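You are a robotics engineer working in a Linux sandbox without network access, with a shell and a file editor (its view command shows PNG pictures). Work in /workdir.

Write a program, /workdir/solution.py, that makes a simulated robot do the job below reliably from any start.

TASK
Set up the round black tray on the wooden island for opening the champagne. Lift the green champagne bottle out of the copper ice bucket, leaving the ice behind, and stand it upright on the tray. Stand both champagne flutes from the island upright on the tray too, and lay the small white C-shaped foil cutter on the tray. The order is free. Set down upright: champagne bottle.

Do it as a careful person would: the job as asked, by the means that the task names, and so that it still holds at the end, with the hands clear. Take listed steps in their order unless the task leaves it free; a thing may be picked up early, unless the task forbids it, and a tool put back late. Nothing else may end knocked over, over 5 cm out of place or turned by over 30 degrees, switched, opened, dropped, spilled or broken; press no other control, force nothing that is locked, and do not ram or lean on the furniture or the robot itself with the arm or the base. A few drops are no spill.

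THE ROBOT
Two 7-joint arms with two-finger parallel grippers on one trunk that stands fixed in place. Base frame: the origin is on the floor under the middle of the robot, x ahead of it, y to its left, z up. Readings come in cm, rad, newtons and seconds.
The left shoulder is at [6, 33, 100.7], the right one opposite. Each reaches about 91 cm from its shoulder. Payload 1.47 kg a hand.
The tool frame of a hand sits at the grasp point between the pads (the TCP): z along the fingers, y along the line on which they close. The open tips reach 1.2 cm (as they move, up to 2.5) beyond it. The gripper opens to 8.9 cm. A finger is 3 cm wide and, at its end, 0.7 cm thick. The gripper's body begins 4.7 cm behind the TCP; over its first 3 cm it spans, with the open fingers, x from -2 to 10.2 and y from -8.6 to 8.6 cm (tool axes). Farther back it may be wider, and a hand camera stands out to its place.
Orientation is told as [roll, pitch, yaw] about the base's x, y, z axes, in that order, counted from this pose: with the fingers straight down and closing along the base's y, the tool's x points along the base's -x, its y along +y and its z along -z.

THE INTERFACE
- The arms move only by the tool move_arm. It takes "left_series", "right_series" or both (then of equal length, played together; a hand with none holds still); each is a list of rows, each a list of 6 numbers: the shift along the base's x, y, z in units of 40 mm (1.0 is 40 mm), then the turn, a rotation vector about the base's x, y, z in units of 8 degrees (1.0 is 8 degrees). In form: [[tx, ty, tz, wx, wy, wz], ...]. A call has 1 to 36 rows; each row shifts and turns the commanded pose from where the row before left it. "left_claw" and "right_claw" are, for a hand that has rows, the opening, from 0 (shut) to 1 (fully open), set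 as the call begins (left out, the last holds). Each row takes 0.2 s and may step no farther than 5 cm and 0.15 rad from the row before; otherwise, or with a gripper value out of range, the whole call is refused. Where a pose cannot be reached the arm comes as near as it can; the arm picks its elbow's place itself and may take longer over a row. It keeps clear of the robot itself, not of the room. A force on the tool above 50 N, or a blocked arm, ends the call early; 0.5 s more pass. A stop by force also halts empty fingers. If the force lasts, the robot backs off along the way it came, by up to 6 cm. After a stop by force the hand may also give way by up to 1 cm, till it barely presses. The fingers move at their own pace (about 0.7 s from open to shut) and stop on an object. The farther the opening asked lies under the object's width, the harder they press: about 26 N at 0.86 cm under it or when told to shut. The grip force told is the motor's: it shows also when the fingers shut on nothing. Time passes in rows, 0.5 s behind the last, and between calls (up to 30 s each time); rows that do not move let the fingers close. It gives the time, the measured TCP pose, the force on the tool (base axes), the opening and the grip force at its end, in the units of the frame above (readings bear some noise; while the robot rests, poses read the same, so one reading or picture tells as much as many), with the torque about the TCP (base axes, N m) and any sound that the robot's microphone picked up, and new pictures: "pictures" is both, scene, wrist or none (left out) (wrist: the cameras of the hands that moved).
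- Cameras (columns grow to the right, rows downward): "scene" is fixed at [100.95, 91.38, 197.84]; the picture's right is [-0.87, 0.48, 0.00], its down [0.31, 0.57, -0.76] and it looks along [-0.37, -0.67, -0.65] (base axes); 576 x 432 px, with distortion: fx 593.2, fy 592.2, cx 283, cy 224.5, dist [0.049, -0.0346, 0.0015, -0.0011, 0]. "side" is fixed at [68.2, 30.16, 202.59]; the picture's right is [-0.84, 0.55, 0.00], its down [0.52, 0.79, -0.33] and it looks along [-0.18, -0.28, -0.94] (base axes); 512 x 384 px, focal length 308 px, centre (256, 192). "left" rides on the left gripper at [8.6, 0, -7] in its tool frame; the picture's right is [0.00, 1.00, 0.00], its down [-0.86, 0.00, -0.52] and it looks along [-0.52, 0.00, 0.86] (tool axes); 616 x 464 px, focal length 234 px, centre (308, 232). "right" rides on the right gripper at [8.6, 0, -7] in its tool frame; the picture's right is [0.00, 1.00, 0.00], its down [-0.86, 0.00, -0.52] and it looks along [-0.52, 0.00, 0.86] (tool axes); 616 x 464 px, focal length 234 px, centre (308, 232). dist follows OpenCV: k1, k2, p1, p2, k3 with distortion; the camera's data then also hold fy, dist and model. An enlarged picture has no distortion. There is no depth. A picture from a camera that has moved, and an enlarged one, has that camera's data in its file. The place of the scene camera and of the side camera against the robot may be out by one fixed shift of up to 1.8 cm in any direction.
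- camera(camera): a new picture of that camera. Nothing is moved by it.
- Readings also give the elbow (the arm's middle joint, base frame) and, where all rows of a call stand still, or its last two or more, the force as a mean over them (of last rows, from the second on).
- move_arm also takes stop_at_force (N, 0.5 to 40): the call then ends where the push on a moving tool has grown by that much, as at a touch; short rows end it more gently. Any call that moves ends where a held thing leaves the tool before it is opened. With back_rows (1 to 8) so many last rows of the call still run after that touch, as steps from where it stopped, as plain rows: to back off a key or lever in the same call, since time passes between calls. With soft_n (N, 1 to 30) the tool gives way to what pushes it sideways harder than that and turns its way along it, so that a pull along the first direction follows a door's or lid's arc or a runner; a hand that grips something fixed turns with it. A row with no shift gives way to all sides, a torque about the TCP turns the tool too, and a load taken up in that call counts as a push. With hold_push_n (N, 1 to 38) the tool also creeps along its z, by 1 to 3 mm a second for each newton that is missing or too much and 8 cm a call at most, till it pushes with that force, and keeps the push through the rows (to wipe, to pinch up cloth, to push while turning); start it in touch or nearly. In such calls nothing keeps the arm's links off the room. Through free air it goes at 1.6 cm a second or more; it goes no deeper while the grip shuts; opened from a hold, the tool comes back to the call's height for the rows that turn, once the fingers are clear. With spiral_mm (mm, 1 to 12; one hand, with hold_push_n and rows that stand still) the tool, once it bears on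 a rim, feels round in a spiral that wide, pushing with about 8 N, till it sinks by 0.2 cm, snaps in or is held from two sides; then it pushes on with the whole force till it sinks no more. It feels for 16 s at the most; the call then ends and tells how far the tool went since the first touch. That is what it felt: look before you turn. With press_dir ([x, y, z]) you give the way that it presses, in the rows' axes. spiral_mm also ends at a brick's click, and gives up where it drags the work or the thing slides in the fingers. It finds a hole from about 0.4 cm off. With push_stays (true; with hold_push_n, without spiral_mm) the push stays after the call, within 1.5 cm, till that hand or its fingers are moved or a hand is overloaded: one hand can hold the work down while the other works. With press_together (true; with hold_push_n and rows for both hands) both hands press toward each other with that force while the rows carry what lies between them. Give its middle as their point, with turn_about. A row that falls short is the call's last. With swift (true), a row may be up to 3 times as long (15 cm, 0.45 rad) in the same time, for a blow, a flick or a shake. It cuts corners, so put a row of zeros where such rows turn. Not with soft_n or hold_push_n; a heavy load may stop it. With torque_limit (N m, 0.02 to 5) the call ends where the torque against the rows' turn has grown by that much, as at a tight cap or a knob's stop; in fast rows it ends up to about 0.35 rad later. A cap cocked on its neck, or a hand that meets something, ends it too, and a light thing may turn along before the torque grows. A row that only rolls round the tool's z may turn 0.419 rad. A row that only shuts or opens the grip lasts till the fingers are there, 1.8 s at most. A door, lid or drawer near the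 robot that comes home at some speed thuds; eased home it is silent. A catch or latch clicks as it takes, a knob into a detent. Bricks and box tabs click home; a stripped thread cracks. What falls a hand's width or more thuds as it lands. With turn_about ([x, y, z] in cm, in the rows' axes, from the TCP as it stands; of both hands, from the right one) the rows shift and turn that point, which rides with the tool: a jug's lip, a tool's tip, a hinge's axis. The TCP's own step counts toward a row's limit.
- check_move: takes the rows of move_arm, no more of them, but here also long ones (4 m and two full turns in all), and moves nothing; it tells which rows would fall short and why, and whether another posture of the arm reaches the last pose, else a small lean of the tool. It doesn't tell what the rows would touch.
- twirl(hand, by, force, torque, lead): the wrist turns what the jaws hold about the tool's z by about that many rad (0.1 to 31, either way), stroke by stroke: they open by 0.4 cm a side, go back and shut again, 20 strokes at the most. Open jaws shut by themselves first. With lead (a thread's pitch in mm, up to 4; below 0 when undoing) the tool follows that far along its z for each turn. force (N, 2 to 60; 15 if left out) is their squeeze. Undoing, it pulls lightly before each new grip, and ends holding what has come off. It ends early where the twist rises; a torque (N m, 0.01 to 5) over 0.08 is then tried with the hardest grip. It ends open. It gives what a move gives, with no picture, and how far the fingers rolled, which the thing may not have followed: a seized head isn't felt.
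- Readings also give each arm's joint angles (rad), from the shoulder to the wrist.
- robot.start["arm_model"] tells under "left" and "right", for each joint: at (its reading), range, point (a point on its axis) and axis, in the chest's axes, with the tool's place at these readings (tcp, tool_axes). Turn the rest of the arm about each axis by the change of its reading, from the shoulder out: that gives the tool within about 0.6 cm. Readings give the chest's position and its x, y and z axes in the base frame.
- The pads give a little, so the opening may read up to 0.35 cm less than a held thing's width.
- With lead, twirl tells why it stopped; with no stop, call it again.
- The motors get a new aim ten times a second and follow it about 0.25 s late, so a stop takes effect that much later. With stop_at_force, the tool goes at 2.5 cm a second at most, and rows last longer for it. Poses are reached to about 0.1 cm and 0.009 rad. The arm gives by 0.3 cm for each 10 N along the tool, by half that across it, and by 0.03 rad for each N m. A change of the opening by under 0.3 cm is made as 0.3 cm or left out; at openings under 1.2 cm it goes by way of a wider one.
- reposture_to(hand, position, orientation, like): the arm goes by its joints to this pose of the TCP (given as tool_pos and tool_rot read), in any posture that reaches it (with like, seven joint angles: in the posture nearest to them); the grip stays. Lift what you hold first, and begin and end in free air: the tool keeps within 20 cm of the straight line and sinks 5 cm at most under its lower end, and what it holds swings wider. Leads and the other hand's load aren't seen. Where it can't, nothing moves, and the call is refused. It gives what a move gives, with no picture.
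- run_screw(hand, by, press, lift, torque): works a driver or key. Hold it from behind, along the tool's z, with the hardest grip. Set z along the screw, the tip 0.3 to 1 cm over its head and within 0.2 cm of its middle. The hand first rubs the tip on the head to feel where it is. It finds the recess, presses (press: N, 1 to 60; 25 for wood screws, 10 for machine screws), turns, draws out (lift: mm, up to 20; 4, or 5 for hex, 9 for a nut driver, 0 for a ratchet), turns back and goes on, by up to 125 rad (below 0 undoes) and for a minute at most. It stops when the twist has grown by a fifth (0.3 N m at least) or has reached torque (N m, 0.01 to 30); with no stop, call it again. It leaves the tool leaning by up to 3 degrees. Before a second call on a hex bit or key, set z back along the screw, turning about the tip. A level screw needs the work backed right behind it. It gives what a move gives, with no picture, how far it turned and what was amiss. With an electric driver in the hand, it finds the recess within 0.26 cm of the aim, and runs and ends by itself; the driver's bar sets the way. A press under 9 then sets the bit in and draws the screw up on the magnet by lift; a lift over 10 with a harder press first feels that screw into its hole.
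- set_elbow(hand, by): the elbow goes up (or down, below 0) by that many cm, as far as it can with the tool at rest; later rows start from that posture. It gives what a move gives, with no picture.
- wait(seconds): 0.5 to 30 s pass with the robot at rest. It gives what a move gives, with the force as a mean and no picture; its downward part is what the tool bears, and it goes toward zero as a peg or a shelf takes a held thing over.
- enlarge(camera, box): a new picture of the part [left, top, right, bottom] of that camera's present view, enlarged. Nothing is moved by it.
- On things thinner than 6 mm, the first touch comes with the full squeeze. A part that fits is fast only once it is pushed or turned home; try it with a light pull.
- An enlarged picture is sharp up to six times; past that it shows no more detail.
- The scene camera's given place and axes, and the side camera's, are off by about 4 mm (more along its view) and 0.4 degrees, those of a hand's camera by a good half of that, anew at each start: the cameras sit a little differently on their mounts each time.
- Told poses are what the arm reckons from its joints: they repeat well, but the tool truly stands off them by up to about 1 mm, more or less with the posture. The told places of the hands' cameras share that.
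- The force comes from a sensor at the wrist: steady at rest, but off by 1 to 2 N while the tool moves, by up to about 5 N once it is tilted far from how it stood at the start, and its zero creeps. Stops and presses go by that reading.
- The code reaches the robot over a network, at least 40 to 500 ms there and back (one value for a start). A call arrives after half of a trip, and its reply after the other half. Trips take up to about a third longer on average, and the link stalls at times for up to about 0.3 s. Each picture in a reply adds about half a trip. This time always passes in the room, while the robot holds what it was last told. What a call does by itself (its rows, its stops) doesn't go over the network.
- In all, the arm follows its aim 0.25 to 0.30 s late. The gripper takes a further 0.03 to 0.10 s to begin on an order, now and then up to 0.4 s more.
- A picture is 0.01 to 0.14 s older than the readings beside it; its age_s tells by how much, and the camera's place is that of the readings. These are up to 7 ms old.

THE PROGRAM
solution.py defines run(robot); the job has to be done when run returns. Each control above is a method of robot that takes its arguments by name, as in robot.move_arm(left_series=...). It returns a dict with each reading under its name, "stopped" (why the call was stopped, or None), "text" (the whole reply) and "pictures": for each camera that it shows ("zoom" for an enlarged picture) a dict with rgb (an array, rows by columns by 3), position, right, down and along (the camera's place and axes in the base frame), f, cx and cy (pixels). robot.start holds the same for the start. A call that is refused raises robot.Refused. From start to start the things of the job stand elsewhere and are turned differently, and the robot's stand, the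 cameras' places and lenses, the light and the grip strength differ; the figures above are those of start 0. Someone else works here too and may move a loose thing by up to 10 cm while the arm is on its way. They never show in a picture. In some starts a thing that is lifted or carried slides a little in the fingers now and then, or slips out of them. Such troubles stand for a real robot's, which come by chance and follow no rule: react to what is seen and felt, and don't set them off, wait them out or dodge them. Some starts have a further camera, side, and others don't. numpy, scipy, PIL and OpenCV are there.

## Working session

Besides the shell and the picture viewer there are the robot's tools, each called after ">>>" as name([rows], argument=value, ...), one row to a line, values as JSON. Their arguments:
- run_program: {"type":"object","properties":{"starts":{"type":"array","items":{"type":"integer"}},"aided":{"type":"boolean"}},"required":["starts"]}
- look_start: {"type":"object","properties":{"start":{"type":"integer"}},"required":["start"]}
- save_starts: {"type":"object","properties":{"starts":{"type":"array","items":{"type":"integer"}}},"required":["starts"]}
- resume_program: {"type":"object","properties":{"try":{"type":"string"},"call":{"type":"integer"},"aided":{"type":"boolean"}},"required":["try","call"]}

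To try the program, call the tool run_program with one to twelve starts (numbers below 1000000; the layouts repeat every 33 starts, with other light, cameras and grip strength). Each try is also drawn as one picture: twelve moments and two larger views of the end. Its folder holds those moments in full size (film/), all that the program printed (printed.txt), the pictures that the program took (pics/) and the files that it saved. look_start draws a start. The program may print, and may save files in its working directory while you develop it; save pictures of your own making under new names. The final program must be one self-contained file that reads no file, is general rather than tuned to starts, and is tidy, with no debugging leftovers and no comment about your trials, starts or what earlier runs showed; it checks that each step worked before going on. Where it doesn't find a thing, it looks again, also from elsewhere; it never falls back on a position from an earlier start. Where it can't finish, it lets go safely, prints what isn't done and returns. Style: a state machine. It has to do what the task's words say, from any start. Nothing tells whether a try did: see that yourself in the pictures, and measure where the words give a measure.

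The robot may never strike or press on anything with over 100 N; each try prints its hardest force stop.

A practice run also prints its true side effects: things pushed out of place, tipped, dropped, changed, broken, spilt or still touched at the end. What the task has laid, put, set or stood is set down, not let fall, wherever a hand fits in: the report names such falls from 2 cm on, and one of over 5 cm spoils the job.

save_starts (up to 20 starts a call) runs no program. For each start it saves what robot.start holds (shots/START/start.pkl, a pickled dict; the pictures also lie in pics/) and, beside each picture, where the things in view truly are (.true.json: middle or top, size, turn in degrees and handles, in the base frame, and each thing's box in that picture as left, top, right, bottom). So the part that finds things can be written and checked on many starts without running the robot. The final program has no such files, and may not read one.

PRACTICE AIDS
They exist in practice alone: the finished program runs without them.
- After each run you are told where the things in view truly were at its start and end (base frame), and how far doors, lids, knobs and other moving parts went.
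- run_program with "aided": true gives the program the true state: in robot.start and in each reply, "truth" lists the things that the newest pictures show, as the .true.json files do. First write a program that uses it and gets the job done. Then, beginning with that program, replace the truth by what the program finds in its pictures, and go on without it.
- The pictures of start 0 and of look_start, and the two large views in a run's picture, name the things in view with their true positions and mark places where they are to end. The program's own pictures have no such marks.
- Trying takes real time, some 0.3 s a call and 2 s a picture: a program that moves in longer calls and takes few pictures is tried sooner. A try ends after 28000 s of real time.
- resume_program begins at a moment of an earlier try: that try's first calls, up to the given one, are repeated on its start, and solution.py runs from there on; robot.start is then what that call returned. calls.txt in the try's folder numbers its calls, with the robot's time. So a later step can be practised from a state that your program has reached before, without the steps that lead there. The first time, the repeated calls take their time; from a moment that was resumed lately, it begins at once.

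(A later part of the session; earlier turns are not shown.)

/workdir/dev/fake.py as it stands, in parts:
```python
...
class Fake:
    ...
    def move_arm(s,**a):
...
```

```bash
cd /workdir && sed -n 700,1100p dev/core.py; cat dev/harness.py; cat dev/build.sh
```

```text
            twists = wrapped(np.array([0, 0, np.pi, np.pi]) - straight)
            grips = columns((0.6, 0.6, -0.6, -0.6), (2.2, -2.2, 2.2, -2.2), FINGERTIP, straight + twists, QUARTER)
            to_tray = apart(hand_pose(thing.place, grips), self.tray.place)
            cost = 0.3 * twists ** 2 + 0.5 * np.maximum(6 - np.abs(to_tray - TRAY.foot), 0) ** 2
        else:
            pitches = (0.0, 0.1) if kind is BOTTLE else (0.6, 0.9, 0.75, 0.45, 0.35, 0.25, 0.15, 0.05)
            twists, pitch = [values.ravel() for values in np.meshgrid(np.arange(-8, 9) * 0.15, pitches)]
            depth, height = (0.0, NECK_HEIGHT) if kind is BOTTLE else (0.5, BOWL_HEIGHT)
            grips = columns(-depth * np.cos(pitch), 0, height + depth * np.sin(pitch), straight + twists, pitch)
            cost = 3 * twists ** 2 + 4 * (pitch - pitches[0]) ** 2
        poses, spot = hand_pose(thing.place, grips), self.wished_spot(thing)
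        lifted = shifted(poses, up=self.carry_level(thing) - thing.place[2])
        over_spot = columns(*spot, lifted[:, 2], arm.bearing(spot), lifted[:, 4])
        sweep = Sweep(arm, stand_off(kind, poses), poses, lifted, over_spot, 
                      shifted(over_spot, up=self.table() - self.carry_level(thing)))
        cost = cost + sweep.strain([1, 2, 4]) + self.nearness(sweep, [1, 2], kind.opening, self.known(thing))
        waiting = [other for other in self.known(thing) if not self.on_tray(other)]
        barred = np.minimum(self.nearness(sweep, [3, 4], kind.opening, waiting), 15)
        return grips[cost.argmin()], (cost + barred)[cost.argmin()]

    def crowding(self, places):
        """How far the held thing, standing at these places, would reach into the room of the others."""
        return sum(np.maximum(self.thing.kind.foot + other.kind.foot + 1.5 - apart(places, other.place), 0)
                   for other in self.known(self.thing))

    def plan_spot(self):
        """The hand's pose that stands the held thing on a free spot of the tray."""
        kind = self.thing.kind
        wished = self.wished_spot(self.thing)
        offsets = np.mgrid[-10:11:2, -10:11:2].reshape(2, -1).T
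        spots = np.vstack([wished, self.tray.place[:2] + offsets[np.hypot(*offsets.T) < TRAY_SPOTS]])[:, None]
        twists = np.arange(-6, 7) * (0.4 if kind is CUTTER else 0.15)
        yaws = self.arm.bearing(spots) + twists - self.grip[3]
        poses = hand_pose(columns(spots[..., 0], spots[..., 1], self.table() + TRAY_FLOOR, yaws), self.grip)
        cost = (0.8 * apart(spots, wished) + 30 * self.crowding(spots) + (0.3 if kind is CUTTER else 3) * twists ** 2).ravel()
        likely = np.argsort(cost)[:400]
        poses = poses.reshape(-1, 5)[likely]
        sweep = Sweep(self.arm, shifted(poses, up=self.carry_z - self.table()), poses, stand_off(kind, poses))
        near = self.nearness(sweep, [2], kind.opening, self.standing())
        return poses[np.argmin(cost[likely] + sweep.strain([1, 2]) + near)]

    def can_stand(self, place):
        return (abs(apart(place, self.tray.place) - TRAY.foot + 0.5) > self.thing.kind.foot + 1.5
                and not self.crowding(place)
                and (self.bucket is None or apart(place, self.bucket) > BUCKET_RADIUS + self.thing.kind.foot))

    # Moves that several states share

    def fly(self, paths):
        """Moves hands high above the things, where it does no harm if they fall short."""
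        stopped = self.link.play({arm.hand: arm.rows(path, 3.2) for arm, path in paths.items()})
        if stopped:
            raise Stuck(stopped)

    def park(self):
        """Takes the working hand to its lookout and unwinds the arm there."""
        goal = self.arm.lookout(TRAY_LOOKOUT)
        self.fly({self.arm: self.route(goal)[1:]})
        if self.arm.wound(0.5) and self.arm.pose()[2] > goal[2] - 3:
            self.arm.unwind(goal)

    def lower(self, floor):
        """Lowers the held thing toward a floor until it stands; tells whether it touched."""
        height = self.arm.pose()[2] - self.grip[2] - floor
        if height > CARRY_HEIGHT + 1:
            self.arm.move(shifted(self.arm.pose(), up=CARRY_HEIGHT - height))
        return self.arm.feel(-min(height, CARRY_HEIGHT + 1) - 2.0, self.thing.kind.touch)

    def take_weight_off(self):
        for _ in range(8):
            if self.arm.support() > self.unloaded - 1.0:
                break
            self.arm.move(shifted(self.arm.pose(), up=-0.2))

    def seat_under_hood(self):
        """Slides loose fingers up the neck to the foil hood, so that the bottle has no room to slip down."""
        self.arm.set_gap(self.arm.gap() + 0.3)
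        touched = self.arm.feel(2.8, 3.0, step=0.15)
        if touched:
            self.arm.set_gap(BOTTLE.squeeze)
            self.grip[2] = UNDER_HOOD
        return touched

    # States

    def unfold(self):
        """Raises both hands above all things before they turn."""
        paths = {}
        for arm in self.arms:
            pose, goal = arm.pose(), arm.lookout(NEAR_LOOKOUT)
            risen = np.r_[0.9 * pose[:2] + 0.1 * arm.shoulder[:2], goal[2] - 0.5, pose[3:]]
            paths[arm] = [risen, np.r_[goal[:3], pose[3:]]]
        self.fly(paths)
        return self.survey

    def survey(self):
        """Looks from lookout after lookout until everything is found."""
        if self.thing:
            self.park()
        views = []
        for number, lookouts in enumerate((NEAR_LOOKOUT, WIDE_LOOKOUT, TRAY_LOOKOUT) + SPARE_LOOKOUTS):
            self.fly({arm: [arm.lookout(lookouts)] for arm in self.arms})
            views += [arm.view() for arm in self.arms]
            if number >= 2 and self.identify(views):
                break
        self.fly({arm: [arm.lookout(TRAY_LOOKOUT)] for arm in self.arms})
        self.inspected = True
        return self.choose if self.tray.place is not None else self.finish

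    def choose(self):
        """The bottle comes first, then whatever is easiest to get at."""
        waiting = list(filter(self.due, self.known()))
        if not waiting:
            return self.finish if self.inspected else self.survey
        arm = self.right if waiting[0].kind is BOTTLE else self.left
        if arm is not self.arm or arm.wound(1.4):
            self.park()
        self.arm = arm
        self.thing = waiting[0] if arm is self.right else min(waiting, key=lambda thing: (
            self.plan_grip(arm, thing)[1] + 0.05 * apart(thing.place, arm.shoulder) * (thing.kind is FLUTE)))
        self.thing.tries += 1
        self.inspected = False
        return self.approach

    def approach(self):
        """Brings the open hand in front of the thing, with looks on the way."""
        self.grip, _ = self.plan_grip(self.arm, self.thing)
        if abs(self.arm.gap() - self.thing.kind.opening) > 0.3:
            self.arm.set_gap(self.thing.kind.opening)
        pose = hand_pose(self.thing.place, self.grip)
        lifted = shifted(pose, up=self.carry_level(self.thing) - self.thing.place[2])
        for leg in legs(self.route(stand_off(self.thing.kind, pose), pose, lifted), 16):
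            self.arm.move(*leg, step=3.0)
            if self.track(self.arm.view()):
                return self.approach
        return self.close_in

    def close_in(self):
        """Goes round the thing in short steps, measuring it before each."""
        kind, start, views = self.thing.kind, self.arm.pose(), []
        for share in (0.7, 0.4, 0.0):
            views.append(self.arm.view())
            changed = self.track(views[-1])
            if changed or not self.measure(views):
                self.arm.move(start)
                return self.choose if changed or len(views) > 1 else self.survey
            last = 0.25 if kind is CUTTER else 0.0
            self.arm.move(stand_off(kind, hand_pose(self.thing.place, self.grip), max(share, last)))
        return self.grasp

    def grasp(self):
        kind, arm = self.thing.kind, self.arm
        self.unloaded = arm.support()
        if kind is CUTTER:
            if not arm.feel(-6.0, 4.0):
                return self.release
            self.thing.place[2] = arm.pose()[2] - FINGERTIP
            arm.move(shifted(arm.pose(), up=0.25))
            self.grip[2] = FINGERTIP + 0.25
        arm.set_gap(kind.squeeze)
        taken = self.gripped()
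        if taken and kind is BOTTLE:
            taken = self.seat_under_hood() and self.gripped()
        if taken and kind is FLUTE:
            taken = self.measure_held_flute(arm.view())
        if not taken:
            return self.release
        place = self.thing.place = held_place(arm.pose(), self.grip)
        if not self.in_bucket(self.thing):
            self.tray.place[2] += place[2] - self.ground(place)
        self.carry_z = self.carry_level(self.thing)
        self.holding, self.trail, self.first_height = True, [place], self.grip[2]
        return self.lift

    def lift(self):
        pose = self.arm.pose()
        self.arm.move(shifted(pose, up=2.0), step=0.6)
        self.arm.move(np.r_[pose[:2], self.carry_z + self.grip[2], pose[3:]], step=1.5)
        return self.carry if self.hangs_well(self.arm.view()) else self.put_back

    def carry(self):
        """Carries the thing over its spot, checking the hold and the tray after each short leg."""
        watcher = self.left if self.arm is self.right else self.right
        self.track(watcher.view())
        pose = self.plan_spot()
        above = np.r_[pose[:2], self.arm.pose()[2], pose[3:]]
        for leg in legs(self.route(above, pose, stand_off(self.thing.kind, pose)), 9):
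            leg[:, 2] = self.carry_z + self.grip[2]
            self.arm.move(*leg)
            view = self.arm.view()
            if not self.hangs_well(view):
                return self.put_back
            self.trail.append(self.thing.place)
            if self.track(view):
                return self.carry
        return self.carry if self.track(watcher.view()) else self.set_down

    def set_down(self):
        floor = self.table() + TRAY_FLOOR
        touched = self.lower(floor)
        if not self.gripped():
            return self.release
        if not touched or self.arm.pose()[2] - self.grip[2] > floor + 1.6:
            self.thing.tries += 1
            self.arm.move(np.r_[self.arm.pose()[:2], self.carry_z + self.grip[2], self.arm.pose()[3:]])
            return self.carry if self.thing.tries < MOST_TRIES else self.put_back
        self.take_weight_off()
        self.thing.put_back = False
        return self.release

    def put_back(self):
        """Stands a badly held thing on the nearest clear ground of the way it came, to take it anew."""
        self.thing.put_back = True
        if not self.gripped():
            return self.release
        place = held_place(self.arm.pose(), self.grip)
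        while apart(place, self.trail[0]) > 1 and not self.can_stand(place):
            place = self.trail.pop() if len(self.trail) > 1 else self.trail[0]
            self.arm.move(hand_pose(np.r_[place[:2], self.carry_z, place[3]], self.grip), step=1.5)
        if self.lower(self.trail[0][2] if apart(place, self.trail[0]) <= 1 else self.ground(place)):
            self.take_weight_off()
        return self.release

    def release(self):
        """Opens the hand, draws it back and looks where the thing stands."""
        kind, arm = self.thing.kind, self.arm
        if self.holding:
            place = self.thing.place = held_place(arm.pose(), self.grip)
            place[2] = self.trail[0][2] if apart(place, self.trail[0]) < 3 else self.ground(place)
            if kind is BOTTLE and self.gripped():
                arm.set_gap(arm.gap() + 0.5)
                arm.move(shifted(arm.pose(), up=-0.8), step=0.3)
        self.holding = False
        arm.set_gap(kind.opening)
        arm.move(stand_off(kind, arm.pose()))
        view = arm.view()
        self.track(view)
        return self.choose if self.measure([view]) else self.survey

    def recover(self):
        """Goes on after a move that was stopped."""
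        self.troubles += 1
        if self.troubles > MOST_TROUBLES:
            return self.finish
        if self.holding:
            return self.put_back
        return self.survey if self.thing is None else self.choose

    def finish(self):
        """Leaves nothing in the hands and tells what is not done."""
        if self.holding and self.arm.feel(-30.0, self.thing.kind.touch):
            self.arm.set_gap(self.thing.kind.opening)
            self.arm.feel(10.0, 10.0)
        undone = [thing.kind.name for thing in self.things if not (thing.seen and self.on_tray(thing))]
        print('Not seen on the tray: ' + ', '.join(undone) if undone else 'The tray is set up.')


def run(robot):
    job = Job(robot)
    state, steps = job.unfold, 0
    while state:
        steps += 1
        try:
            state = state() if steps < MOST_STEPS else job.finish()
        except (Stuck, robot.Refused) as trouble:
            print(f'Trouble in {state.__name__}: {trouble}')
            state = job.recover if steps < MOST_STEPS else None


# ======== development harness (not part of the final program) ========
import sys as _sys, pickle as _pickle, time as _time, traceback as _tb
np.set_printoptions(precision=2, suppress=True, linewidth=200)
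_S = {'tag': 'start', 'truth': [], 'log': [], 'notes': []}
_NAMES = {'flute': 'champagne flute', 'bottle': 'champagne bottle', 'tray': 'round tray', 'foil cutter': 'foil cutter'}
def _err(kind, place):
    out = []
    for t in _S['truth']:
        if t['name'] == _NAMES[kind.name]:
            a = np.radians(t['yaw']); c = np.array(t['centre'][:2])
            if kind is CUTTER: c = c + 1.3 * direction(a - QUARTER) + 0.5 * direction(a)
            out.append(np.r_[place[:2] - c, place[2] - t['foot_top_z'][0], wrapped(place[3] - a) * (kind is CUTTER), t['tilt']])
    return min(out, key=lambda e: np.hypot(*e[:2])) if out else None
class _Proxy:
    def __init__(s, robot): s.r, s.start, s.Refused, s.now = robot, robot.start, robot.Refused, robot.start; s.keep(robot.start)
    def keep(s, reply):
        for c, p in (reply.get('pictures') or {}).items():
            if c not in ('left', 'right'): continue
            _S['truth'] = reply.get('truth') or _S['truth']
            q = dict(p, cam=c, tag=_S['tag'], truth=reply.get('truth'), now={k: v for k, v in s.now.items() if k.startswith(('left_', 'right_', 'clock')) and 'joints allow' not in k})
            q['png'] = cv2.imencode('.png', q.pop('rgb'))[1]; _S['log'].append(q); print('    pic', len(_S['log']) - 1, c)
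    def __getattr__(s, name):
        def call(**a):
            r = getattr(s.r, name)(**a)
            if 'clock' in r and name != 'camera':
                s.now = r
                ex = [l[:150] for l in r['text'].split('\n') if not l.startswith(('left_', 'right_', 'chest', 'clock', 'stops so')) and 'joints allow' not in l]
                if any('heard' in l for l in ex): _S['notes'].append(_S['tag'] + ':' + [l for l in ex if 'heard' in l][0][6:])
                for h in ('left', 'right'):
                    if h + '_series' in a:
                        print(f"    t={r['clock']} {h[0]} p={r[h+'_tool_pos']} F={r[h+'_ft_force']} gap={r[h+'_finger_gap']} g={r[h+'_gripper_force']} q={np.array(r[h+'_joint angles'])} el={np.round(r[h+'_elbow'])} {ex or ''}")
            s.keep(r)
            return r
        return call
def _wrap_state(name):
    f = getattr(Job, name)
    def g(self):
        _S['tag'] = (self.thing.kind.name.split()[-1] + ' ' if self.thing else '') + name
        print('STATE', _S['tag'])
        if name in ('put_back', 'recover'): _S['notes'].append(_S['tag'])
        out = f(self)
        if name in ('grasp', 'close_in', 'set_down', 'release') and out is not None and out.__name__ != {'grasp': 'lift', 'close_in': 'grasp', 'set_down': 'release', 'release': 'choose'}[name]:
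            _S['notes'].append(_S['tag'] + '->' + out.__name__)
        return out
    g.__name__ = name
    setattr(Job, name, g)
for _n in 'unfold survey choose approach close_in grasp lift carry set_down put_back release recover finish'.split(): _wrap_state(_n)
def _wrap(owner, name, after):
    f = owner[name] if isinstance(owner, dict) else getattr(owner, name)
    def g(*a, **k):
        out = f(*a, **k); after(out, *a); return out
    owner.__setitem__(name, g) if isinstance(owner, dict) else setattr(owner, name, g)
_wrap(Job, 'note', lambda o, s, t, p: print('  NOTE', _S['tag'], '|', t.kind.name, p, 'err', _err(t.kind, p)))
_wrap(Job, 'track', lambda o, s, v: o and (print('  MOVED'), _S['notes'].append('moved@' + _S['tag'])))
_wrap(Job, 'hangs_well', lambda o, s, v: print('  HANGS', s.thing.kind.name, o, 'slide %.2f' % (s.grip[2] - s.first_height), 'err', _err(s.thing.kind, s.thing.place)))
_wrap(Job, 'plan_grip', lambda o, s, a, t: print('  PLAN', t.kind.name, hand_pose(t.place, o[0]), 'twist %.2f cost %.1f' % (hand_pose(t.place, o[0])[3] - a.bearing(t.place), o[1])))
_wrap(Job, 'plan_spot', lambda o, s: print('  SPOT', o, 'twist %.2f' % (o[3] - s.arm.bearing(o)), held_place(o, s.grip)[:2] - s.tray.place[:2]))
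def _route(o, s, *a):
    w = Sweep(s.arm, *o[1:, None])
    print('  ROUTE hazard %.1f' % s.nearness(w, np.s_[:], s.arm.gap(), s.standing(), s.holding)[0], 'strain %.1f' % w.strain(np.s_[:])[0], 'agility %.3f' % w.agility.min(), 'q', w.joints[-1, -1, 0], o[1:].ravel())
_wrap(Job, 'route', _route)
_wrap(Arm, 'unwind', lambda o, s, p: (print('  UNWOUND', s.hand, s.read('joint angles'), s.pose()), _S['notes'].append('unwound ' + s.hand)))
_wrap(globals(), 'seek', lambda o, v, k, *a: len(v) > 1 and print('  SEEK', k.name, len(v), [(np.round(f.place[:3]).astype(int).tolist(), round(f.score, 2)) for f in o]))
_wrap(globals(), 'refine', lambda o, v, sc, c, r, st: st in (0.15, 0.25) and print('  FIT', _S['tag'], '%.2f' % o.score))
_run = run
def run(robot):
    out = _sys.stdout; _sys.stdout = open('debug.txt', 'w')
    try:
        _run(_Proxy(robot))
    except Exception:
        _tb.print_exc(file=out)
    finally:
        _pickle.dump(_S['log'], open('log.pkl', 'wb'))
        _sys.stdout.close(); _sys.stdout = out
        print([l.strip()[:130] for l in open('debug.txt') if l.startswith(('Trouble', 'Not', 'The'))][-4:], '; '.join(_S['notes'])[:500])
cat /workdir/dev/core.py /workdir/dev/harness.py > /workdir/solution.py
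```

```bash
cd /workdir && ls runs/014_start15 && sed -n 1,70p runs/014_start15/calls.txt && grep -n "t=\|STATE" runs/014_start15/debug.txt | sed -n 25,70p | cut -c1-260
```

```text
calls.txt
debug.txt
film
film.png
log.pkl
pics
printed.txt
solution.py
1 2.6 s move_arm
2 8.6 s move_arm
3 9.0 s camera
4 9.6 s camera
5 12.9 s move_arm
6 13.3 s camera
7 13.9 s camera
8 16.6 s move_arm
9 16.9 s camera
10 17.5 s camera
11 24.0 s move_arm
12 26.8 s move_arm
13 27.2 s camera
14 29.7 s move_arm
15 30.0 s camera
16 32.4 s move_arm
17 32.7 s camera
18 35.2 s move_arm
19 35.6 s camera
20 38.1 s move_arm
21 38.5 s camera
22 41.0 s move_arm
23 41.3 s camera
24 44.0 s move_arm
25 44.4 s camera
26 45.1 s camera
27 47.1 s move_arm
28 47.5 s camera
29 49.5 s move_arm
30 49.8 s camera
31 51.7 s move_arm
32 53.6 s move_arm
33 55.1 s move_arm
34 58.2 s move_arm
35 59.9 s move_arm
36 62.7 s move_arm
37 67.0 s move_arm
38 67.3 s camera
39 67.9 s camera
40 70.9 s move_arm
41 71.2 s camera
42 73.7 s move_arm
43 74.0 s camera
44 77.2 s move_arm
45 77.6 s camera
46 79.9 s move_arm
47 80.2 s camera
48 80.8 s camera
49 84.8 s move_arm
50 90.1 s move_arm
51 91.6 s move_arm
52 93.0 s move_arm
53 96.4 s move_arm
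54 98.3 s move_arm
55 100.2 s move_arm
56 102.5 s move_arm
57 102.8 s camera
58 108.3 s move_arm
59 110.4 s move_arm
60 113.2 s move_arm
61 113.6 s camera
62 116.3 s move_arm
63 116.6 s camera
64 119.2 s move_arm
65 119.6 s camera
66 122.2 s move_arm
67 122.6 s camera
68 125.2 s move_arm
69 125.6 s camera
70 126.2 s camera
60:    t=51.7 r p=[42.04, -54.06, 122.42] F=[0.4, -0.3, -0.3] gap=8.87 g=0.1 q=[-1.08 -0.77  0.19  2.8  -0.7  -0.66  0.74] el=[ -1. -18. 125.] 
61:STATE bottle grasp
62:    t=53.6 r p=[42.04, -54.02, 122.45] F=[0.1, -0.2, -0.3] gap=3.55 g=27.9 q=[-1.08 -0.77  0.19  2.8  -0.7  -0.66  0.74] el=[ -1. -18. 125.] 
63:    t=55.1 r p=[42.04, -54.02, 122.46] F=[0.3, -0.4, -0.3] gap=3.8 g=0.0 q=[-1.08 -0.77  0.19  2.8  -0.7  -0.66  0.74] el=[ -1. -18. 125.] 
64:    t=58.2 r p=[42.06, -54.07, 123.54] F=[0.1, -0.3, -2.1] gap=3.8 g=0.1 q=[-1.05 -0.77  0.16  2.77 -0.73 -0.62  0.76] el=[ -2. -18. 125.] ["stopped in row 11 (right hand): the force on the tool changed by as much as was asked; the commanded pose now lies o
65:    t=59.9 r p=[42.05, -54.06, 123.53] F=[-0.4, -0.1, -0.5] gap=3.4 g=28.2 q=[-1.05 -0.77  0.16  2.77 -0.73 -0.62  0.76] el=[ -2. -18. 125.] 
66:STATE bottle lift
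67:    t=62.7 r p=[42.1, -54.06, 125.51] F=[0.3, -0.2, -13.1] gap=3.4 g=28.1 q=[-0.97 -0.78  0.09  2.72 -0.8  -0.53  0.8 ] el=[ -3. -19. 125.] 
68:    t=67.0 r p=[42.09, -54.06, 140.66] F=[0.6, -0.4, -13.1] gap=3.4 g=27.9 q=[-0.26 -0.8  -0.26  2.27 -0.93  0.1   0.74] el=[-11. -30. 125.] 
71:STATE bottle carry
75:    t=70.9 r p=[43.6, -46.44, 140.51] F=[-0.1, -0.1, -13.3] gap=3.4 g=28.4 q=[-0.34 -0.85 -0.05  2.31 -0.91  0.17  0.86] el=[-12. -27. 124.] 
78:    t=73.7 r p=[45.25, -38.88, 140.53] F=[-0.2, -0.4, -12.9] gap=3.4 g=28.0 q=[-0.34 -0.87  0.11  2.3  -0.87  0.23  0.94] el=[-12. -26. 124.] 
81:    t=77.2 r p=[47.18, -31.13, 140.47] F=[0.0, -0.1, -12.7] gap=3.4 g=28.1 q=[-0.27 -0.83  0.21  2.26 -0.85  0.24  0.99] el=[-11. -27. 124.] 
84:    t=79.9 r p=[48.92, -23.77, 140.59] F=[-0.2, -0.5, -13.2] gap=3.4 g=28.2 q=[-0.31 -0.78  0.37  2.18 -0.83  0.27  1.07] el=[-10. -26. 125.] 
88:STATE bottle set_down
89:    t=84.8 r p=[48.79, -23.8, 119.68] F=[0.3, 0.1, -13.3] gap=3.4 g=27.7 q=[-0.89 -1.25  0.74  2.7  -0.94 -0.36  1.64] el=[ -8. -10. 114.] ['heard: pop']
90:    t=90.1 r p=[48.85, -23.69, 115.0] F=[0.7, 0.6, -8.4] gap=3.4 g=27.8 q=[-0.9  -1.32  0.94  2.84 -0.5  -0.42  1.39] el=[ -8.  -9. 111.] ["stopped in row 20 (right hand): the force on the tool changed by as much as was asked; the commanded pose now lies on
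91:    t=91.6 r p=[48.82, -23.7, 115.0] F=[1.2, 1.1, -4.1] gap=3.4 g=28.0 q=[-0.9  -1.32  0.94  2.85 -0.5  -0.42  1.39] el=[ -8.  -9. 111.] 
92:    t=93.0 r p=[48.86, -23.64, 114.99] F=[2.1, 0.8, 3.0] gap=3.4 g=27.7 q=[-0.91 -1.33  0.93  2.84 -0.54 -0.43  1.42] el=[ -8.  -9. 111.] 
93:STATE bottle release
94:    t=96.4 r p=[49.01, -23.75, 114.73] F=[0.4, -0.4, -0.5] gap=3.88 g=0.0 q=[-0.92 -1.33  0.94  2.84 -0.53 -0.44  1.42] el=[ -8.  -8. 111.] 
95:    t=98.3 r p=[48.93, -23.73, 113.51] F=[-0.2, 0.5, -0.4] gap=3.88 g=0.9 q=[-0.92 -1.34  1.    2.87 -0.44 -0.46  1.38] el=[ -8.  -8. 110.] 
96:    t=100.2 r p=[48.93, -23.74, 113.53] F=[0.1, -0.1, -0.3] gap=8.87 g=0.1 q=[-0.92 -1.34  1.    2.87 -0.44 -0.46  1.38] el=[ -7.  -8. 110.] 
97:    t=102.5 r p=[41.18, -21.89, 117.53] F=[0.5, 0.1, -0.2] gap=8.87 g=0.1 q=[-0.39 -1.42  0.71  2.94 -0.55 -0.02  1.25] el=[-19. -19. 109.] 
101:STATE bottle choose
103:    t=108.3 r p=[37.75, -29.84, 138.02] F=[-0.2, -0.1, 0.2] gap=8.87 g=0.1 q=[ 0.07 -0.9   0.01  1.99  0.03  1.08 -0.02] el=[-14. -34. 123.] 
107:STATE cutter approach
109:    t=110.4 l p=[36.41, 26.8, 138.01] F=[-2.8, 0.6, 1.5] gap=3.25 g=0.0 q=[-0.01 -0.92  0.07  1.99  0.19  1.11 -0.14] el=[-14.  32. 123.] 
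111:    t=113.2 l p=[41.06, 22.37, 126.65] F=[-1.4, 0.0, 1.6] gap=3.25 g=0.1 q=[ 0.08 -0.71  0.08  2.02  0.2   1.23 -0.24] el=[ -9.  34. 126.] 
113:    t=116.3 l p=[43.14, 17.97, 115.53] F=[-0.7, -0.3, 0.9] gap=3.25 g=0.0 q=[ 0.19 -0.47  0.09  2.03  0.18  1.3  -0.49] el=[ -2.  34. 129.] 
115:    t=119.2 l p=[41.88, 14.32, 109.07] F=[0.0, 0.1, 0.3] gap=3.25 g=0.0 q=[ 0.29 -0.33  0.11  2.04  0.14  1.34 -0.85] el=[  2.  34. 130.] 
117:    t=122.2 l p=[39.48, 10.72, 105.94] F=[0.3, 0.1, 0.5] gap=3.25 g=0.0 q=[ 0.4  -0.29  0.13  2.08  0.1   1.32 -1.24] el=[  3.  34. 130.] 
119:    t=125.2 l p=[37.11, 7.12, 102.96] F=[0.1, 0.1, 0.2] gap=3.25 g=0.1 q=[ 0.5  -0.25  0.17  2.12  0.05  1.27 -1.6 ] el=[  4.  33. 130.] 
121:STATE cutter close_in
125:    t=128.3 l p=[36.64, 6.93, 99.1] F=[0.0, 0.2, 0.2] gap=3.25 g=0.2 q=[ 0.51 -0.24  0.18  2.22  0.05  1.16 -1.58] el=[  4.  33. 130.] 
129:    t=130.9 l p=[36.64, 6.9, 95.78] F=[0.1, -0.3, 0.2] gap=3.25 g=0.0 q=[ 0.51 -0.22  0.19  2.3   0.04  1.06 -1.57] el=[  4.  33. 130.] 
133:    t=133.4 l p=[36.57, 6.81, 93.91] F=[-0.2, -0.2, 0.5] gap=3.25 g=0.0 q=[ 0.51 -0.2   0.19  2.33  0.04  1.   -1.57] el=[  5.  32. 130.] 
134:STATE cutter grasp
135:    t=137.2 l p=[36.61, 6.84, 90.48] F=[-0.1, 0.2, 0.5] gap=3.25 g=0.3 q=[ 0.51 -0.14  0.2   2.39  0.04  0.9  -1.57] el=[  6.  32. 130.] ["stopped in row 15 (left hand): the force on the tool changed by as much as was asked; the commanded pose now lies on 
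136:    t=138.7 l p=[36.59, 6.84, 90.71] F=[0.2, -0.2, -0.1] gap=3.25 g=0.1 q=[ 0.51 -0.15  0.19  2.39  0.04  0.9  -1.57] el=[  6.  32. 130.] 
137:    t=140.6 l p=[36.61, 6.83, 90.71] F=[0.2, 0.1, 0.2] gap=1.48 g=27.3 q=[ 0.51 -0.14  0.2   2.38  0.04  0.91 -1.57] el=[  6.  32. 130.] 
138:STATE cutter lift
139:    t=142.7 l p=[36.59, 6.8, 92.78] F=[0.3, 0.3, -0.4] gap=1.48 g=28.4 q=[ 0.51 -0.18  0.19  2.35  0.05  0.96 -1.58] el=[  5.  32. 130.] 
140:    t=144.3 l p=[36.65, 6.9, 94.64] F=[0.1, 0.1, -0.3] gap=1.48 g=28.3 q=[ 0.51 -0.2   0.19  2.32  0.05  1.02 -1.58] el=[  5.  33. 130.] 
143:STATE cutter carry
147:    t=148.3 l p=[38.24, 4.59, 94.72] F=[0.0, 0.2, -0.1] gap=1.48 g=28.1 q=[ 0.49 -0.11  0.23  2.22  0.03  1.03 -1.24] el=[  7.  31. 130.] 
```

```bash
cd /workdir && grep -n "pop" runs/*/debug.txt runs/*/printed.txt 2>/dev/null | cut -c1-300; ls shots | head -50
```

```text
runs/009_start1/debug.txt:27:  [bottle placed] t=51.3 r p=[57.84, -12.26, 116.96] F=[-2.1, -1.7, 0.1] T=[0.05, -0.03, 0.21] gap=8.87 g=0.0 q=[ 0.96 -0.33 -0.58  2.19 -2.31  0.24  2.18] ['heard: pop']
runs/009_start16/debug.txt:15:  [bottle lift] t=28.9 r p=[56.85, -38.91, 139.32] F=[-0.7, 0.7, -0.8] T=[-0.05, -0.12, -0.08] gap=2.27 g=0.0 q=[ 1.03 -0.75 -0.71  1.94 -1.33  0.63  0.85] ['heard: pop, thud, thud', 'stops so far: 2']
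runs/009_start7/debug.txt:15:  [bottle lift] t=26.8 r p=[51.77, -38.86, 139.36] F=[-2.0, 0.3, -13.1] T=[-0.13, -0.08, 0.05] gap=3.48 g=27.7 q=[ 0.93 -0.83 -0.5   2.03 -1.41  0.88  1.  ] ['heard: pop, thud, thud']
runs/014_start15/debug.txt:89:    t=84.8 r p=[48.79, -23.8, 119.68] F=[0.3, 0.1, -13.3] gap=3.4 g=27.7 q=[-0.89 -1.25  0.74  2.7  -0.94 -0.36  1.64] el=[ -8. -10. 114.] ['heard: pop']
runs/014_start15/printed.txt:1:['The tray is set up.'] bottle set_down: pop
0
1
10
11
12
13
14
15
16
17
18
19
2
20
21
22
23
24
25
26
27
28
29
3
30
31
32
33
34
35
36
37
38
39
4
5
6
7
8
9
```

```bash
cd /workdir && cat > dev/exp3.py <<'EOF'
import numpy as np
STEP = 2.0
def rows(dz, step):
    count = int(np.ceil(abs(dz) / step)) + 2
    pace = np.minimum(np.minimum(np.arange(1, count + 1), np.arange(count, 0, -1)), 3)
    r = np.zeros((count, 6)); r[:, 2] = dz * pace / pace.sum() / 4
    return r
def show(r):
    print(r['clock'], r['right_tool_pos'], r['right_tool_rot'], r['right_ft_force'], r['right_wrist_torque'], r['right_finger_gap'], r['right_joint angles'], [l for l in r['text'].split('\n') if 'heard' in l or 'stopped' in l])
def run(robot):
    print(sorted(robot.start.keys()))
    show(robot.wait(seconds=0.5))
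    R = rows(-20.9, STEP)
    for i in range(0, len(R), 36):
        show(robot.move_arm(right_series=R[i:i+36].tolist()))
    show(robot.wait(seconds=0.5))
EOF
cp dev/exp3.py solution.py
```

```text
(no output)
```

>>> resume_program(try="014_start15", call=48, aided=true)

```text
start 15: the program ran to its end; ended at 88 s after 3 calls; force stops 0; side effects: harm booked: foil torn (champagne, law fizz: 0 to 1); champagne is still touched; champagne foil is still touched; picture: runs/015_start15/film.png
truly, at the start (base frame, cm): champagne bottle middle [42.1, -54.0, 112.0], turned 90.0 degrees; round tray middle [54.0, -15.0, 89.2], turned 90.0 degrees; foil cutter middle [33.7, 8.6, 88.6], turned 50.0 degrees; champagne flute middle [64.3, 22.7, 102.3], turned -133.0 degrees; champagne flute middle [78.9, 16.9, 102.3], turned -40.0 degrees; right bucket ring handle middle [43.0, -42.2, 103.3], turned to 0.1 degrees (shut 0.0, open 150.0); foil hood middle [42.6, -53.9, 127.3], turned 90.0 degrees; foil cutter jaw middle [35.7, 6.4, 88.6], turned to -0.0 degrees (shut 0.0, open 22.0); ice cube middle [41.0, -47.8, 94.8], turned -169.0 degrees; ice cube middle [37.9, -50.1, 94.8], turned -169.0 degrees; ice cube middle [45.4, -48.7, 94.4], turned 155.0 degrees; copper ice bucket middle [42.2, -54.3, 99.3], turned 86.0 degrees
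truly, at the end (base frame, cm): champagne bottle middle [49.0, -23.7, 108.2], turned 107.0 degrees; round tray middle [54.0, -15.0, 89.2], turned 90.0 degrees; foil cutter middle [33.7, 8.6, 88.6], turned 50.0 degrees; champagne flute middle [64.3, 22.7, 102.3], turned -133.0 degrees; champagne flute middle [78.9, 16.9, 102.3], turned -40.0 degrees; foil hood middle [49.4, -23.4, 123.5], turned 106.0 degrees; right bucket ring handle middle [43.0, -42.2, 103.3], turned to 0.1 degrees (shut 0.0, open 150.0); ice cube middle [41.0, -47.8, 94.8], turned -169.0 degrees; ice cube middle [45.4, -48.7, 94.4], turned 155.0 degrees; ice cube middle [37.8, -50.1, 94.8], turned -169.0 degrees; copper ice bucket middle [42.2, -54.3, 99.3], turned 86.0 degrees; ice cube middle [48.2, -55.5, 93.7], turned 80.0 degrees; ice cube middle [43.8, -52.4, 90.5], turned 127.0 degrees; ice cube middle [36.0, -54.1, 93.6], turned 99.0 degrees; ice cube middle [47.1, -54.6, 90.1], turned 42.0 degrees; fringed hand towel middle [66.2, -49.3, 89.3], its own corners [[76.3, -65.6, 88.2], [75.8, -65.6, 88.6], [74.9, -64.8, 89.4], [75.0, -64.8, 89.8]], 15% lying open
truly, parts that move: right bucket ring handle turns from 0 (shut) to 150 (open) degrees: 0.1 at the start, 0.1 to 0.1 on the way, 0.1 at the end; foil cutter jaw turns from 0 (shut) to 22 (open) degrees: -0 at the start, -0 to -0 on the way, -0 at the end
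['arm_model', 'chest axes', 'chest position', 'clock', 'left_elbow', 'left_finger_gap', 'left_ft_force', 'left_gripper_force', 'left_joint angles', 'left_tool_pos', 'left_tool_rot', 'left_wrist_torque', 'pictures', 'right_elbow', 'right_finger_gap', 'right_ft_force', 'right_gripper_force', 'right_joint angles', 'right_tool_pos', 'right_tool_rot', 'right_wrist_torque', 'stopped', 'taken', 'text', 'truth']
82.4 [48.9, -23.78, 140.65] [2.688, 1.567, -0.696] [0.0, 0.0, -12.9] [-0.02, 0.02, -0.01] 3.4 [-0.307, -0.777, 0.367, 2.178, -0.834, 0.267, 1.072] []
86.6 [49.0, -23.8, 119.71] [-2.634, 1.571, 0.267] [-0.2, -0.1, -13.1] [-0.06, 0.04, -0.01] 3.4 [-0.895, -1.25, 0.749, 2.702, -0.892, -0.361, 1.595] ['heard: pop']
88.0 [48.96, -23.78, 119.71] [-1.901, 1.571, 1.0] [0.3, 0.0, -13.0] [-0.03, 0.0, -0.02] 3.4 [-0.892, -1.248, 0.745, 2.702, -0.894, -0.358, 1.595] []
```

```bash
cd /workdir && cat > dev/exp3.py <<'EOF'
import numpy as np
from scipy.spatial.transform import Rotation
np.set_printoptions(precision=3, suppress=True)
STEP = 0.8
def rows(dz, step):
    count = int(np.ceil(abs(dz) / step)) + 2
    pace = np.minimum(np.minimum(np.arange(1, count + 1), np.arange(count, 0, -1)), 3)
    r = np.zeros((count, 6)); r[:, 2] = dz * pace / pace.sum() / 4
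    return r
def show(r):
    A = Rotation.from_euler('xyz', r['right_tool_rot']).as_matrix() @ np.diag([-1, 1, -1])
    print(r['clock'], r['right_tool_pos'], A[2, 1:], r['right_ft_force'], r['right_wrist_torque'], r['right_finger_gap'], r['right_joint angles'], [l for l in r['text'].split('\n') if 'heard' in l or 'stopped' in l])
def run(robot):
    show(robot.wait(seconds=0.5))
    R = rows(-20.9, STEP)
    for i in range(0, len(R), 36):
        show(robot.move_arm(right_series=R[i:i+36].tolist()))
    show(robot.wait(seconds=0.5))
EOF
cp dev/exp3.py solution.py
```

```text
(no output)
```

>>> resume_program(try="014_start15", call=48, aided=true)

```text
start 15: the program ran to its end; ended at 91 s after 3 calls; force stops 0; side effects: harm booked: foil torn (champagne, law fizz: 0 to 1); champagne is still touched; champagne foil is still touched; picture: runs/016_start15/film.png
truly, at the start (base frame, cm): champagne bottle middle [42.1, -54.0, 112.0], turned 90.0 degrees; round tray middle [54.0, -15.0, 89.2], turned 90.0 degrees; foil cutter middle [33.7, 8.6, 88.6], turned 50.0 degrees; champagne flute middle [64.3, 22.7, 102.3], turned -133.0 degrees; champagne flute middle [78.9, 16.9, 102.3], turned -40.0 degrees; right bucket ring handle middle [43.0, -42.2, 103.3], turned to 0.1 degrees (shut 0.0, open 150.0); foil hood middle [42.6, -53.9, 127.3], turned 90.0 degrees; foil cutter jaw middle [35.7, 6.4, 88.6], turned to -0.0 degrees (shut 0.0, open 22.0); ice cube middle [41.0, -47.8, 94.8], turned -169.0 degrees; ice cube middle [37.9, -50.1, 94.8], turned -169.0 degrees; ice cube middle [45.4, -48.7, 94.4], turned 155.0 degrees; copper ice bucket middle [42.2, -54.3, 99.3], turned 86.0 degrees
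truly, at the end (base frame, cm): champagne bottle middle [48.8, -23.7, 108.4], turned 106.0 degrees; round tray middle [54.0, -15.0, 89.2], turned 90.0 degrees; foil cutter middle [33.7, 8.6, 88.6], turned 50.0 degrees; champagne flute middle [64.3, 22.7, 102.3], turned -133.0 degrees; champagne flute middle [78.9, 16.9, 102.3], turned -40.0 degrees; foil hood middle [49.2, -23.5, 123.7], turned 106.0 degrees; right bucket ring handle middle [43.0, -42.2, 103.3], turned to 0.1 degrees (shut 0.0, open 150.0); ice cube middle [41.0, -47.8, 94.8], turned -169.0 degrees; ice cube middle [45.4, -48.7, 94.4], turned 155.0 degrees; ice cube middle [37.8, -50.1, 94.8], turned -169.0 degrees; copper ice bucket middle [42.2, -54.3, 99.3], turned 86.0 degrees; ice cube middle [40.1, -53.3, 94.8], turned -170.0 degrees; ice cube middle [44.0, -55.1, 94.8], turned -174.0 degrees; ice cube middle [48.2, -55.5, 93.7], turned 80.0 degrees; ice cube middle [43.8, -52.4, 90.5], turned 127.0 degrees; ice cube middle [36.0, -54.1, 93.6], turned 99.0 degrees
truly, parts that move: right bucket ring handle turns from 0 (shut) to 150 (open) degrees: 0.1 at the start, 0.1 to 0.1 on the way, 0.1 at the end; foil cutter jaw turns from 0 (shut) to 22 (open) degrees: -0 at the start, -0 to -0 on the way, -0 at the end
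82.4 [48.91, -23.78, 140.64] [0.002 0.003] [0.0, 0.0, -12.9] [-0.02, 0.02, -0.01] 3.4 [-0.307, -0.777, 0.367, 2.178, -0.834, 0.267, 1.072] []
89.4 [48.81, -23.83, 119.98] [-0.004 -0.   ] [0.1, 0.0, -12.7] [-0.03, 0.04, -0.01] 3.4 [-0.881, -1.243, 0.731, 2.697, -0.918, -0.347, 1.609] []
90.8 [48.82, -23.83, 120.0] [-0.004  0.   ] [-0.1, -0.2, -13.0] [-0.04, 0.01, 0.02] 3.4 [-0.881, -1.243, 0.731, 2.697, -0.918, -0.347, 1.609] []
```

```bash
cd /workdir && cat > solution.py <<'EOF'
def run(robot):
    r = robot.wait(seconds=0.5)
    print(r['right_ft_force'], r['right_wrist_torque'], [l for l in r['text'].split('\n') if not l.startswith(('left', 'right', 'chest'))])
EOF
```

```text
(no output)
```

>>> resume_program(try="014_start15", call=48)

```text
start 15: the program ran to its end; ended at 83 s after 1 calls; force stops 0; side effects: champagne is still touched; champagne foil is still touched; picture: runs/017_start15/film.png
truly, at the start (base frame, cm): champagne bottle middle [42.1, -54.0, 112.0], turned 90.0 degrees; round tray middle [54.0, -15.0, 89.2], turned 90.0 degrees; foil cutter middle [33.7, 8.6, 88.6], turned 50.0 degrees; champagne flute middle [64.3, 22.7, 102.3], turned -133.0 degrees; champagne flute middle [78.9, 16.9, 102.3], turned -40.0 degrees; right bucket ring handle middle [43.0, -42.2, 103.3], turned to 0.1 degrees (shut 0.0, open 150.0); foil hood middle [42.6, -53.9, 127.3], turned 90.0 degrees; foil cutter jaw middle [35.7, 6.4, 88.6], turned to -0.0 degrees (shut 0.0, open 22.0); ice cube middle [41.0, -47.8, 94.8], turned -169.0 degrees; ice cube middle [37.9, -50.1, 94.8], turned -169.0 degrees; ice cube middle [45.4, -48.7, 94.4], turned 155.0 degrees; copper ice bucket middle [42.2, -54.3, 99.3], turned 86.0 degrees
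truly, at the end (base frame, cm): champagne bottle middle [48.9, -23.8, 129.1], turned 106.0 degrees; round tray middle [54.0, -15.0, 89.2], turned 90.0 degrees; foil cutter middle [33.7, 8.6, 88.6], turned 50.0 degrees; champagne flute middle [64.3, 22.7, 102.3], turned -133.0 degrees; champagne flute middle [78.9, 16.9, 102.3], turned -40.0 degrees; foil hood middle [49.3, -23.5, 144.4], turned 106.0 degrees; right bucket ring handle middle [43.0, -42.2, 103.3], turned to 0.1 degrees (shut 0.0, open 150.0)
truly, parts that move: right bucket ring handle turns from 0 (shut) to 150 (open) degrees: 0.1 at the start, 0.1 to 0.1 on the way, 0.1 at the end; foil cutter jaw turns from 0 (shut) to 22 (open) degrees: -0 at the start, -0 to -0 on the way, -0 at the end
[0.0, 0.1, -13.0] [-0.03, 0.01, -0.02] ['clock: 82.4']
```

```bash
cd /workdir && cat > solution.py <<'EOF'
import numpy as np
from scipy.spatial.transform import Rotation
np.set_printoptions(precision=3, suppress=True)
def show(r):
    A = Rotation.from_euler('xyz', r['right_tool_rot']).as_matrix() @ np.diag([-1, 1, -1])
    T = {t['name']: t for t in r.get('truth') or []}
    b = T.get('champagne bottle'); h = T.get('foil hood')
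    print(r['clock'], r['right_tool_pos'], A[2, 1:], r['right_ft_force'], r['right_wrist_torque'], r['right_finger_gap'], r['right_gripper_force'],
          b and (np.array(b['centre']) - r['right_tool_pos'], b['tilt']), h and np.array(h['centre']) - r['right_tool_pos'],
          [l for l in r['text'].split('\n') if 'heard' in l or 'stopped' in l])
def run(robot):
    for _ in range(3):
        show(robot.wait(seconds=6))
    for i in range(10):
        show(robot.move_arm(right_series=[[0, 0, -d / 4, 0, 0, 0] for d in (0.25, 0.5, 0.6, 0.5, 0.25)], pictures='scene'))
    for _ in range(3):
        show(robot.wait(seconds=3))
EOF
```

```text
(no output)
```

>>> resume_program(try="014_start15", call=48, aided=true)

```text
start 15: the program ran to its end; ended at 136 s after 16 calls; force stops 0; side effects: harm booked: foil torn (champagne, law fizz: 0 to 1); champagne is still touched; champagne foil is still touched; picture: runs/018_start15/film.png
truly, at the start (base frame, cm): champagne bottle middle [42.1, -54.0, 112.0], turned 90.0 degrees; round tray middle [54.0, -15.0, 89.2], turned 90.0 degrees; foil cutter middle [33.7, 8.6, 88.6], turned 50.0 degrees; champagne flute middle [64.3, 22.7, 102.3], turned -133.0 degrees; champagne flute middle [78.9, 16.9, 102.3], turned -40.0 degrees; right bucket ring handle middle [43.0, -42.2, 103.3], turned to 0.1 degrees (shut 0.0, open 150.0); foil hood middle [42.6, -53.9, 127.3], turned 90.0 degrees; foil cutter jaw middle [35.7, 6.4, 88.6], turned to -0.0 degrees (shut 0.0, open 22.0); ice cube middle [41.0, -47.8, 94.8], turned -169.0 degrees; ice cube middle [37.9, -50.1, 94.8], turned -169.0 degrees; ice cube middle [45.4, -48.7, 94.4], turned 155.0 degrees; copper ice bucket middle [42.2,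 -54.3, 99.3], turned 86.0 degrees
truly, at the end (base frame, cm): champagne bottle middle [48.9, -23.7, 108.1], turned 106.0 degrees; round tray middle [54.0, -15.0, 89.2], turned 90.0 degrees; foil cutter middle [33.7, 8.6, 88.6], turned 50.0 degrees; champagne flute middle [64.3, 22.7, 102.3], turned -133.0 degrees; champagne flute middle [78.9, 16.9, 102.3], turned -40.0 degrees; foil hood middle [49.3, -23.5, 123.4], turned 106.0 degrees; right bucket ring handle middle [43.0, -42.2, 103.3], turned to 0.1 degrees (shut 0.0, open 150.0); ice cube middle [41.0, -47.8, 94.8], turned -169.0 degrees; ice cube middle [45.4, -48.7, 94.4], turned 155.0 degrees; ice cube middle [37.8, -50.1, 94.8], turned -169.0 degrees; copper ice bucket middle [42.2, -54.3, 99.3], turned 86.0 degrees; ice cube middle [40.1, -53.3, 94.8], turned -170.0 degrees; ice cube middle [44.0, -55.1, 94.8], turned -174.0 degrees; ice cube middle [48.2, -55.5, 93.7], turned 80.0 degrees; ice cube middle [43.8, -52.4, 90.5], turned 127.0 degrees; ice cube middle [36.0, -54.1, 93.6], turned 99.0 degrees
truly, parts that move: right bucket ring handle turns from 0 (shut) to 150 (open) degrees: 0.1 at the start, 0.1 to 0.1 on the way, 0.1 at the end; foil cutter jaw turns from 0 (shut) to 22 (open) degrees: -0 at the start, -0 to -0 on the way, -0 at the end
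87.9 [48.91, -23.78, 140.64] [0.002 0.003] [0.0, 0.1, -12.8] [-0.02, 0.04, -0.03] 3.4 27.8 (array([ -0.01,  -0.02, -11.54]), 0) [0.39 0.28 3.76] []
94.7 [48.91, -23.78, 140.64] [0.002 0.003] [-0.1, -0.3, -12.9] [-0.03, 0.02, 0.02] 3.4 27.7 (array([ -0.01,   0.08, -11.54]), 0) [0.39 0.28 3.76] []
101.6 [48.91, -23.78, 140.64] [0.002 0.003] [0.2, -0.2, -13.1] [-0.03, -0.01, 0.01] 3.4 28.3 (array([ -0.01,   0.08, -11.54]), 0) [0.39 0.28 3.76] []
103.6 [48.9, -23.79, 138.57] [-0.001 -0.001] [-0.1, -0.5, -12.9] [-0.04, 0.05, 0.04] 3.4 27.9 (array([  0.  ,   0.09, -11.57]), 0) [0.4  0.29 3.73] []
105.8 [48.89, -23.78, 136.5] [-0.002 -0.003] [-0.1, -0.2, -12.7] [-0.04, 0.05, 0.02] 3.4 28.0 (array([ -0.09,   0.08, -11.6 ]), 0) [0.41 0.28 3.7 ] []
108.7 [48.89, -23.83, 134.37] [-0.002 -0.003] [0.2, -0.1, -13.5] [-0.06, -0.08, 0.0] 3.4 27.8 (array([ -0.09,   0.13, -11.57]), 0) [0.41 0.33 3.73] []
110.7 [48.92, -23.79, 132.21] [-0.001 -0.002] [-0.2, -0.1, -13.2] [-0.05, -0.04, 0.0] 3.4 28.2 (array([ -0.02,   0.09, -11.51]), 0) [0.38 0.29 3.79] []
112.8 [48.93, -23.83, 130.14] [-0.002 -0.003] [-0.2, -0.1, -13.0] [-0.04, 0.02, -0.01] 3.4 27.9 (array([ -0.03,   0.13, -11.54]), 0) [0.37 0.33 3.76] []
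115.0 [48.89, -23.79, 128.05] [-0. -0.] [0.2, -0.4, -13.2] [-0.04, -0.04, 0.04] 3.4 28.7 (array([  0.01,   0.09, -11.55]), 0) [0.41 0.29 3.75] ['heard: pop']
117.1 [48.87, -23.86, 125.96] [ 0. -0.] [-0.3, -0.1, -13.6] [-0.02, -0.05, 0.02] 3.4 27.8 (array([  0.03,   0.06, -11.56]), 0) [0.43 0.36 3.74] []
119.1 [48.89, -23.85, 123.9] [-0. -0.] [0.1, 0.1, -12.8] [-0.02, 0.06, -0.04] 3.4 28.1 (array([  0.01,   0.05, -11.6 ]), 0) [0.41 0.35 3.7 ] []
122.0 [48.93, -23.82, 121.65] [ 0. -0.] [0.2, -0.3, -13.3] [-0.05, -0.04, 0.02] 3.4 28.1 (array([  0.07,   0.12, -11.55]), 0) [0.37 0.32 3.75] []
124.0 [48.84, -23.79, 119.64] [ 0. -0.] [-0.1, -0.1, -13.0] [-0.03, -0.01, 0.0] 3.4 28.1 (array([  0.06,   0.09, -11.54]), 0) [0.46 0.39 3.76] []
128.1 [48.85, -23.8, 119.64] [ 0. -0.] [0.1, 0.1, -13.0] [-0.03, 0.0, -0.03] 3.4 28.1 (array([  0.05,   0.1 , -11.54]), 0) [0.45 0.3  3.76] []
131.9 [48.85, -23.8, 119.64] [ 0. -0.] [0.1, 0.1, -13.2] [-0.03, -0.02, -0.03] 3.4 28.2 (array([  0.05,   0.1 , -11.54]), 0) [0.45 0.3  3.76] []
135.8 [48.85, -23.8, 119.64] [ 0. -0.] [0.1, -0.2, -13.1] [-0.03, -0.01, 0.01] 3.4 27.6 (array([  0.05,   0.1 , -11.54]), 0) [0.45 0.3  3.76] []
```

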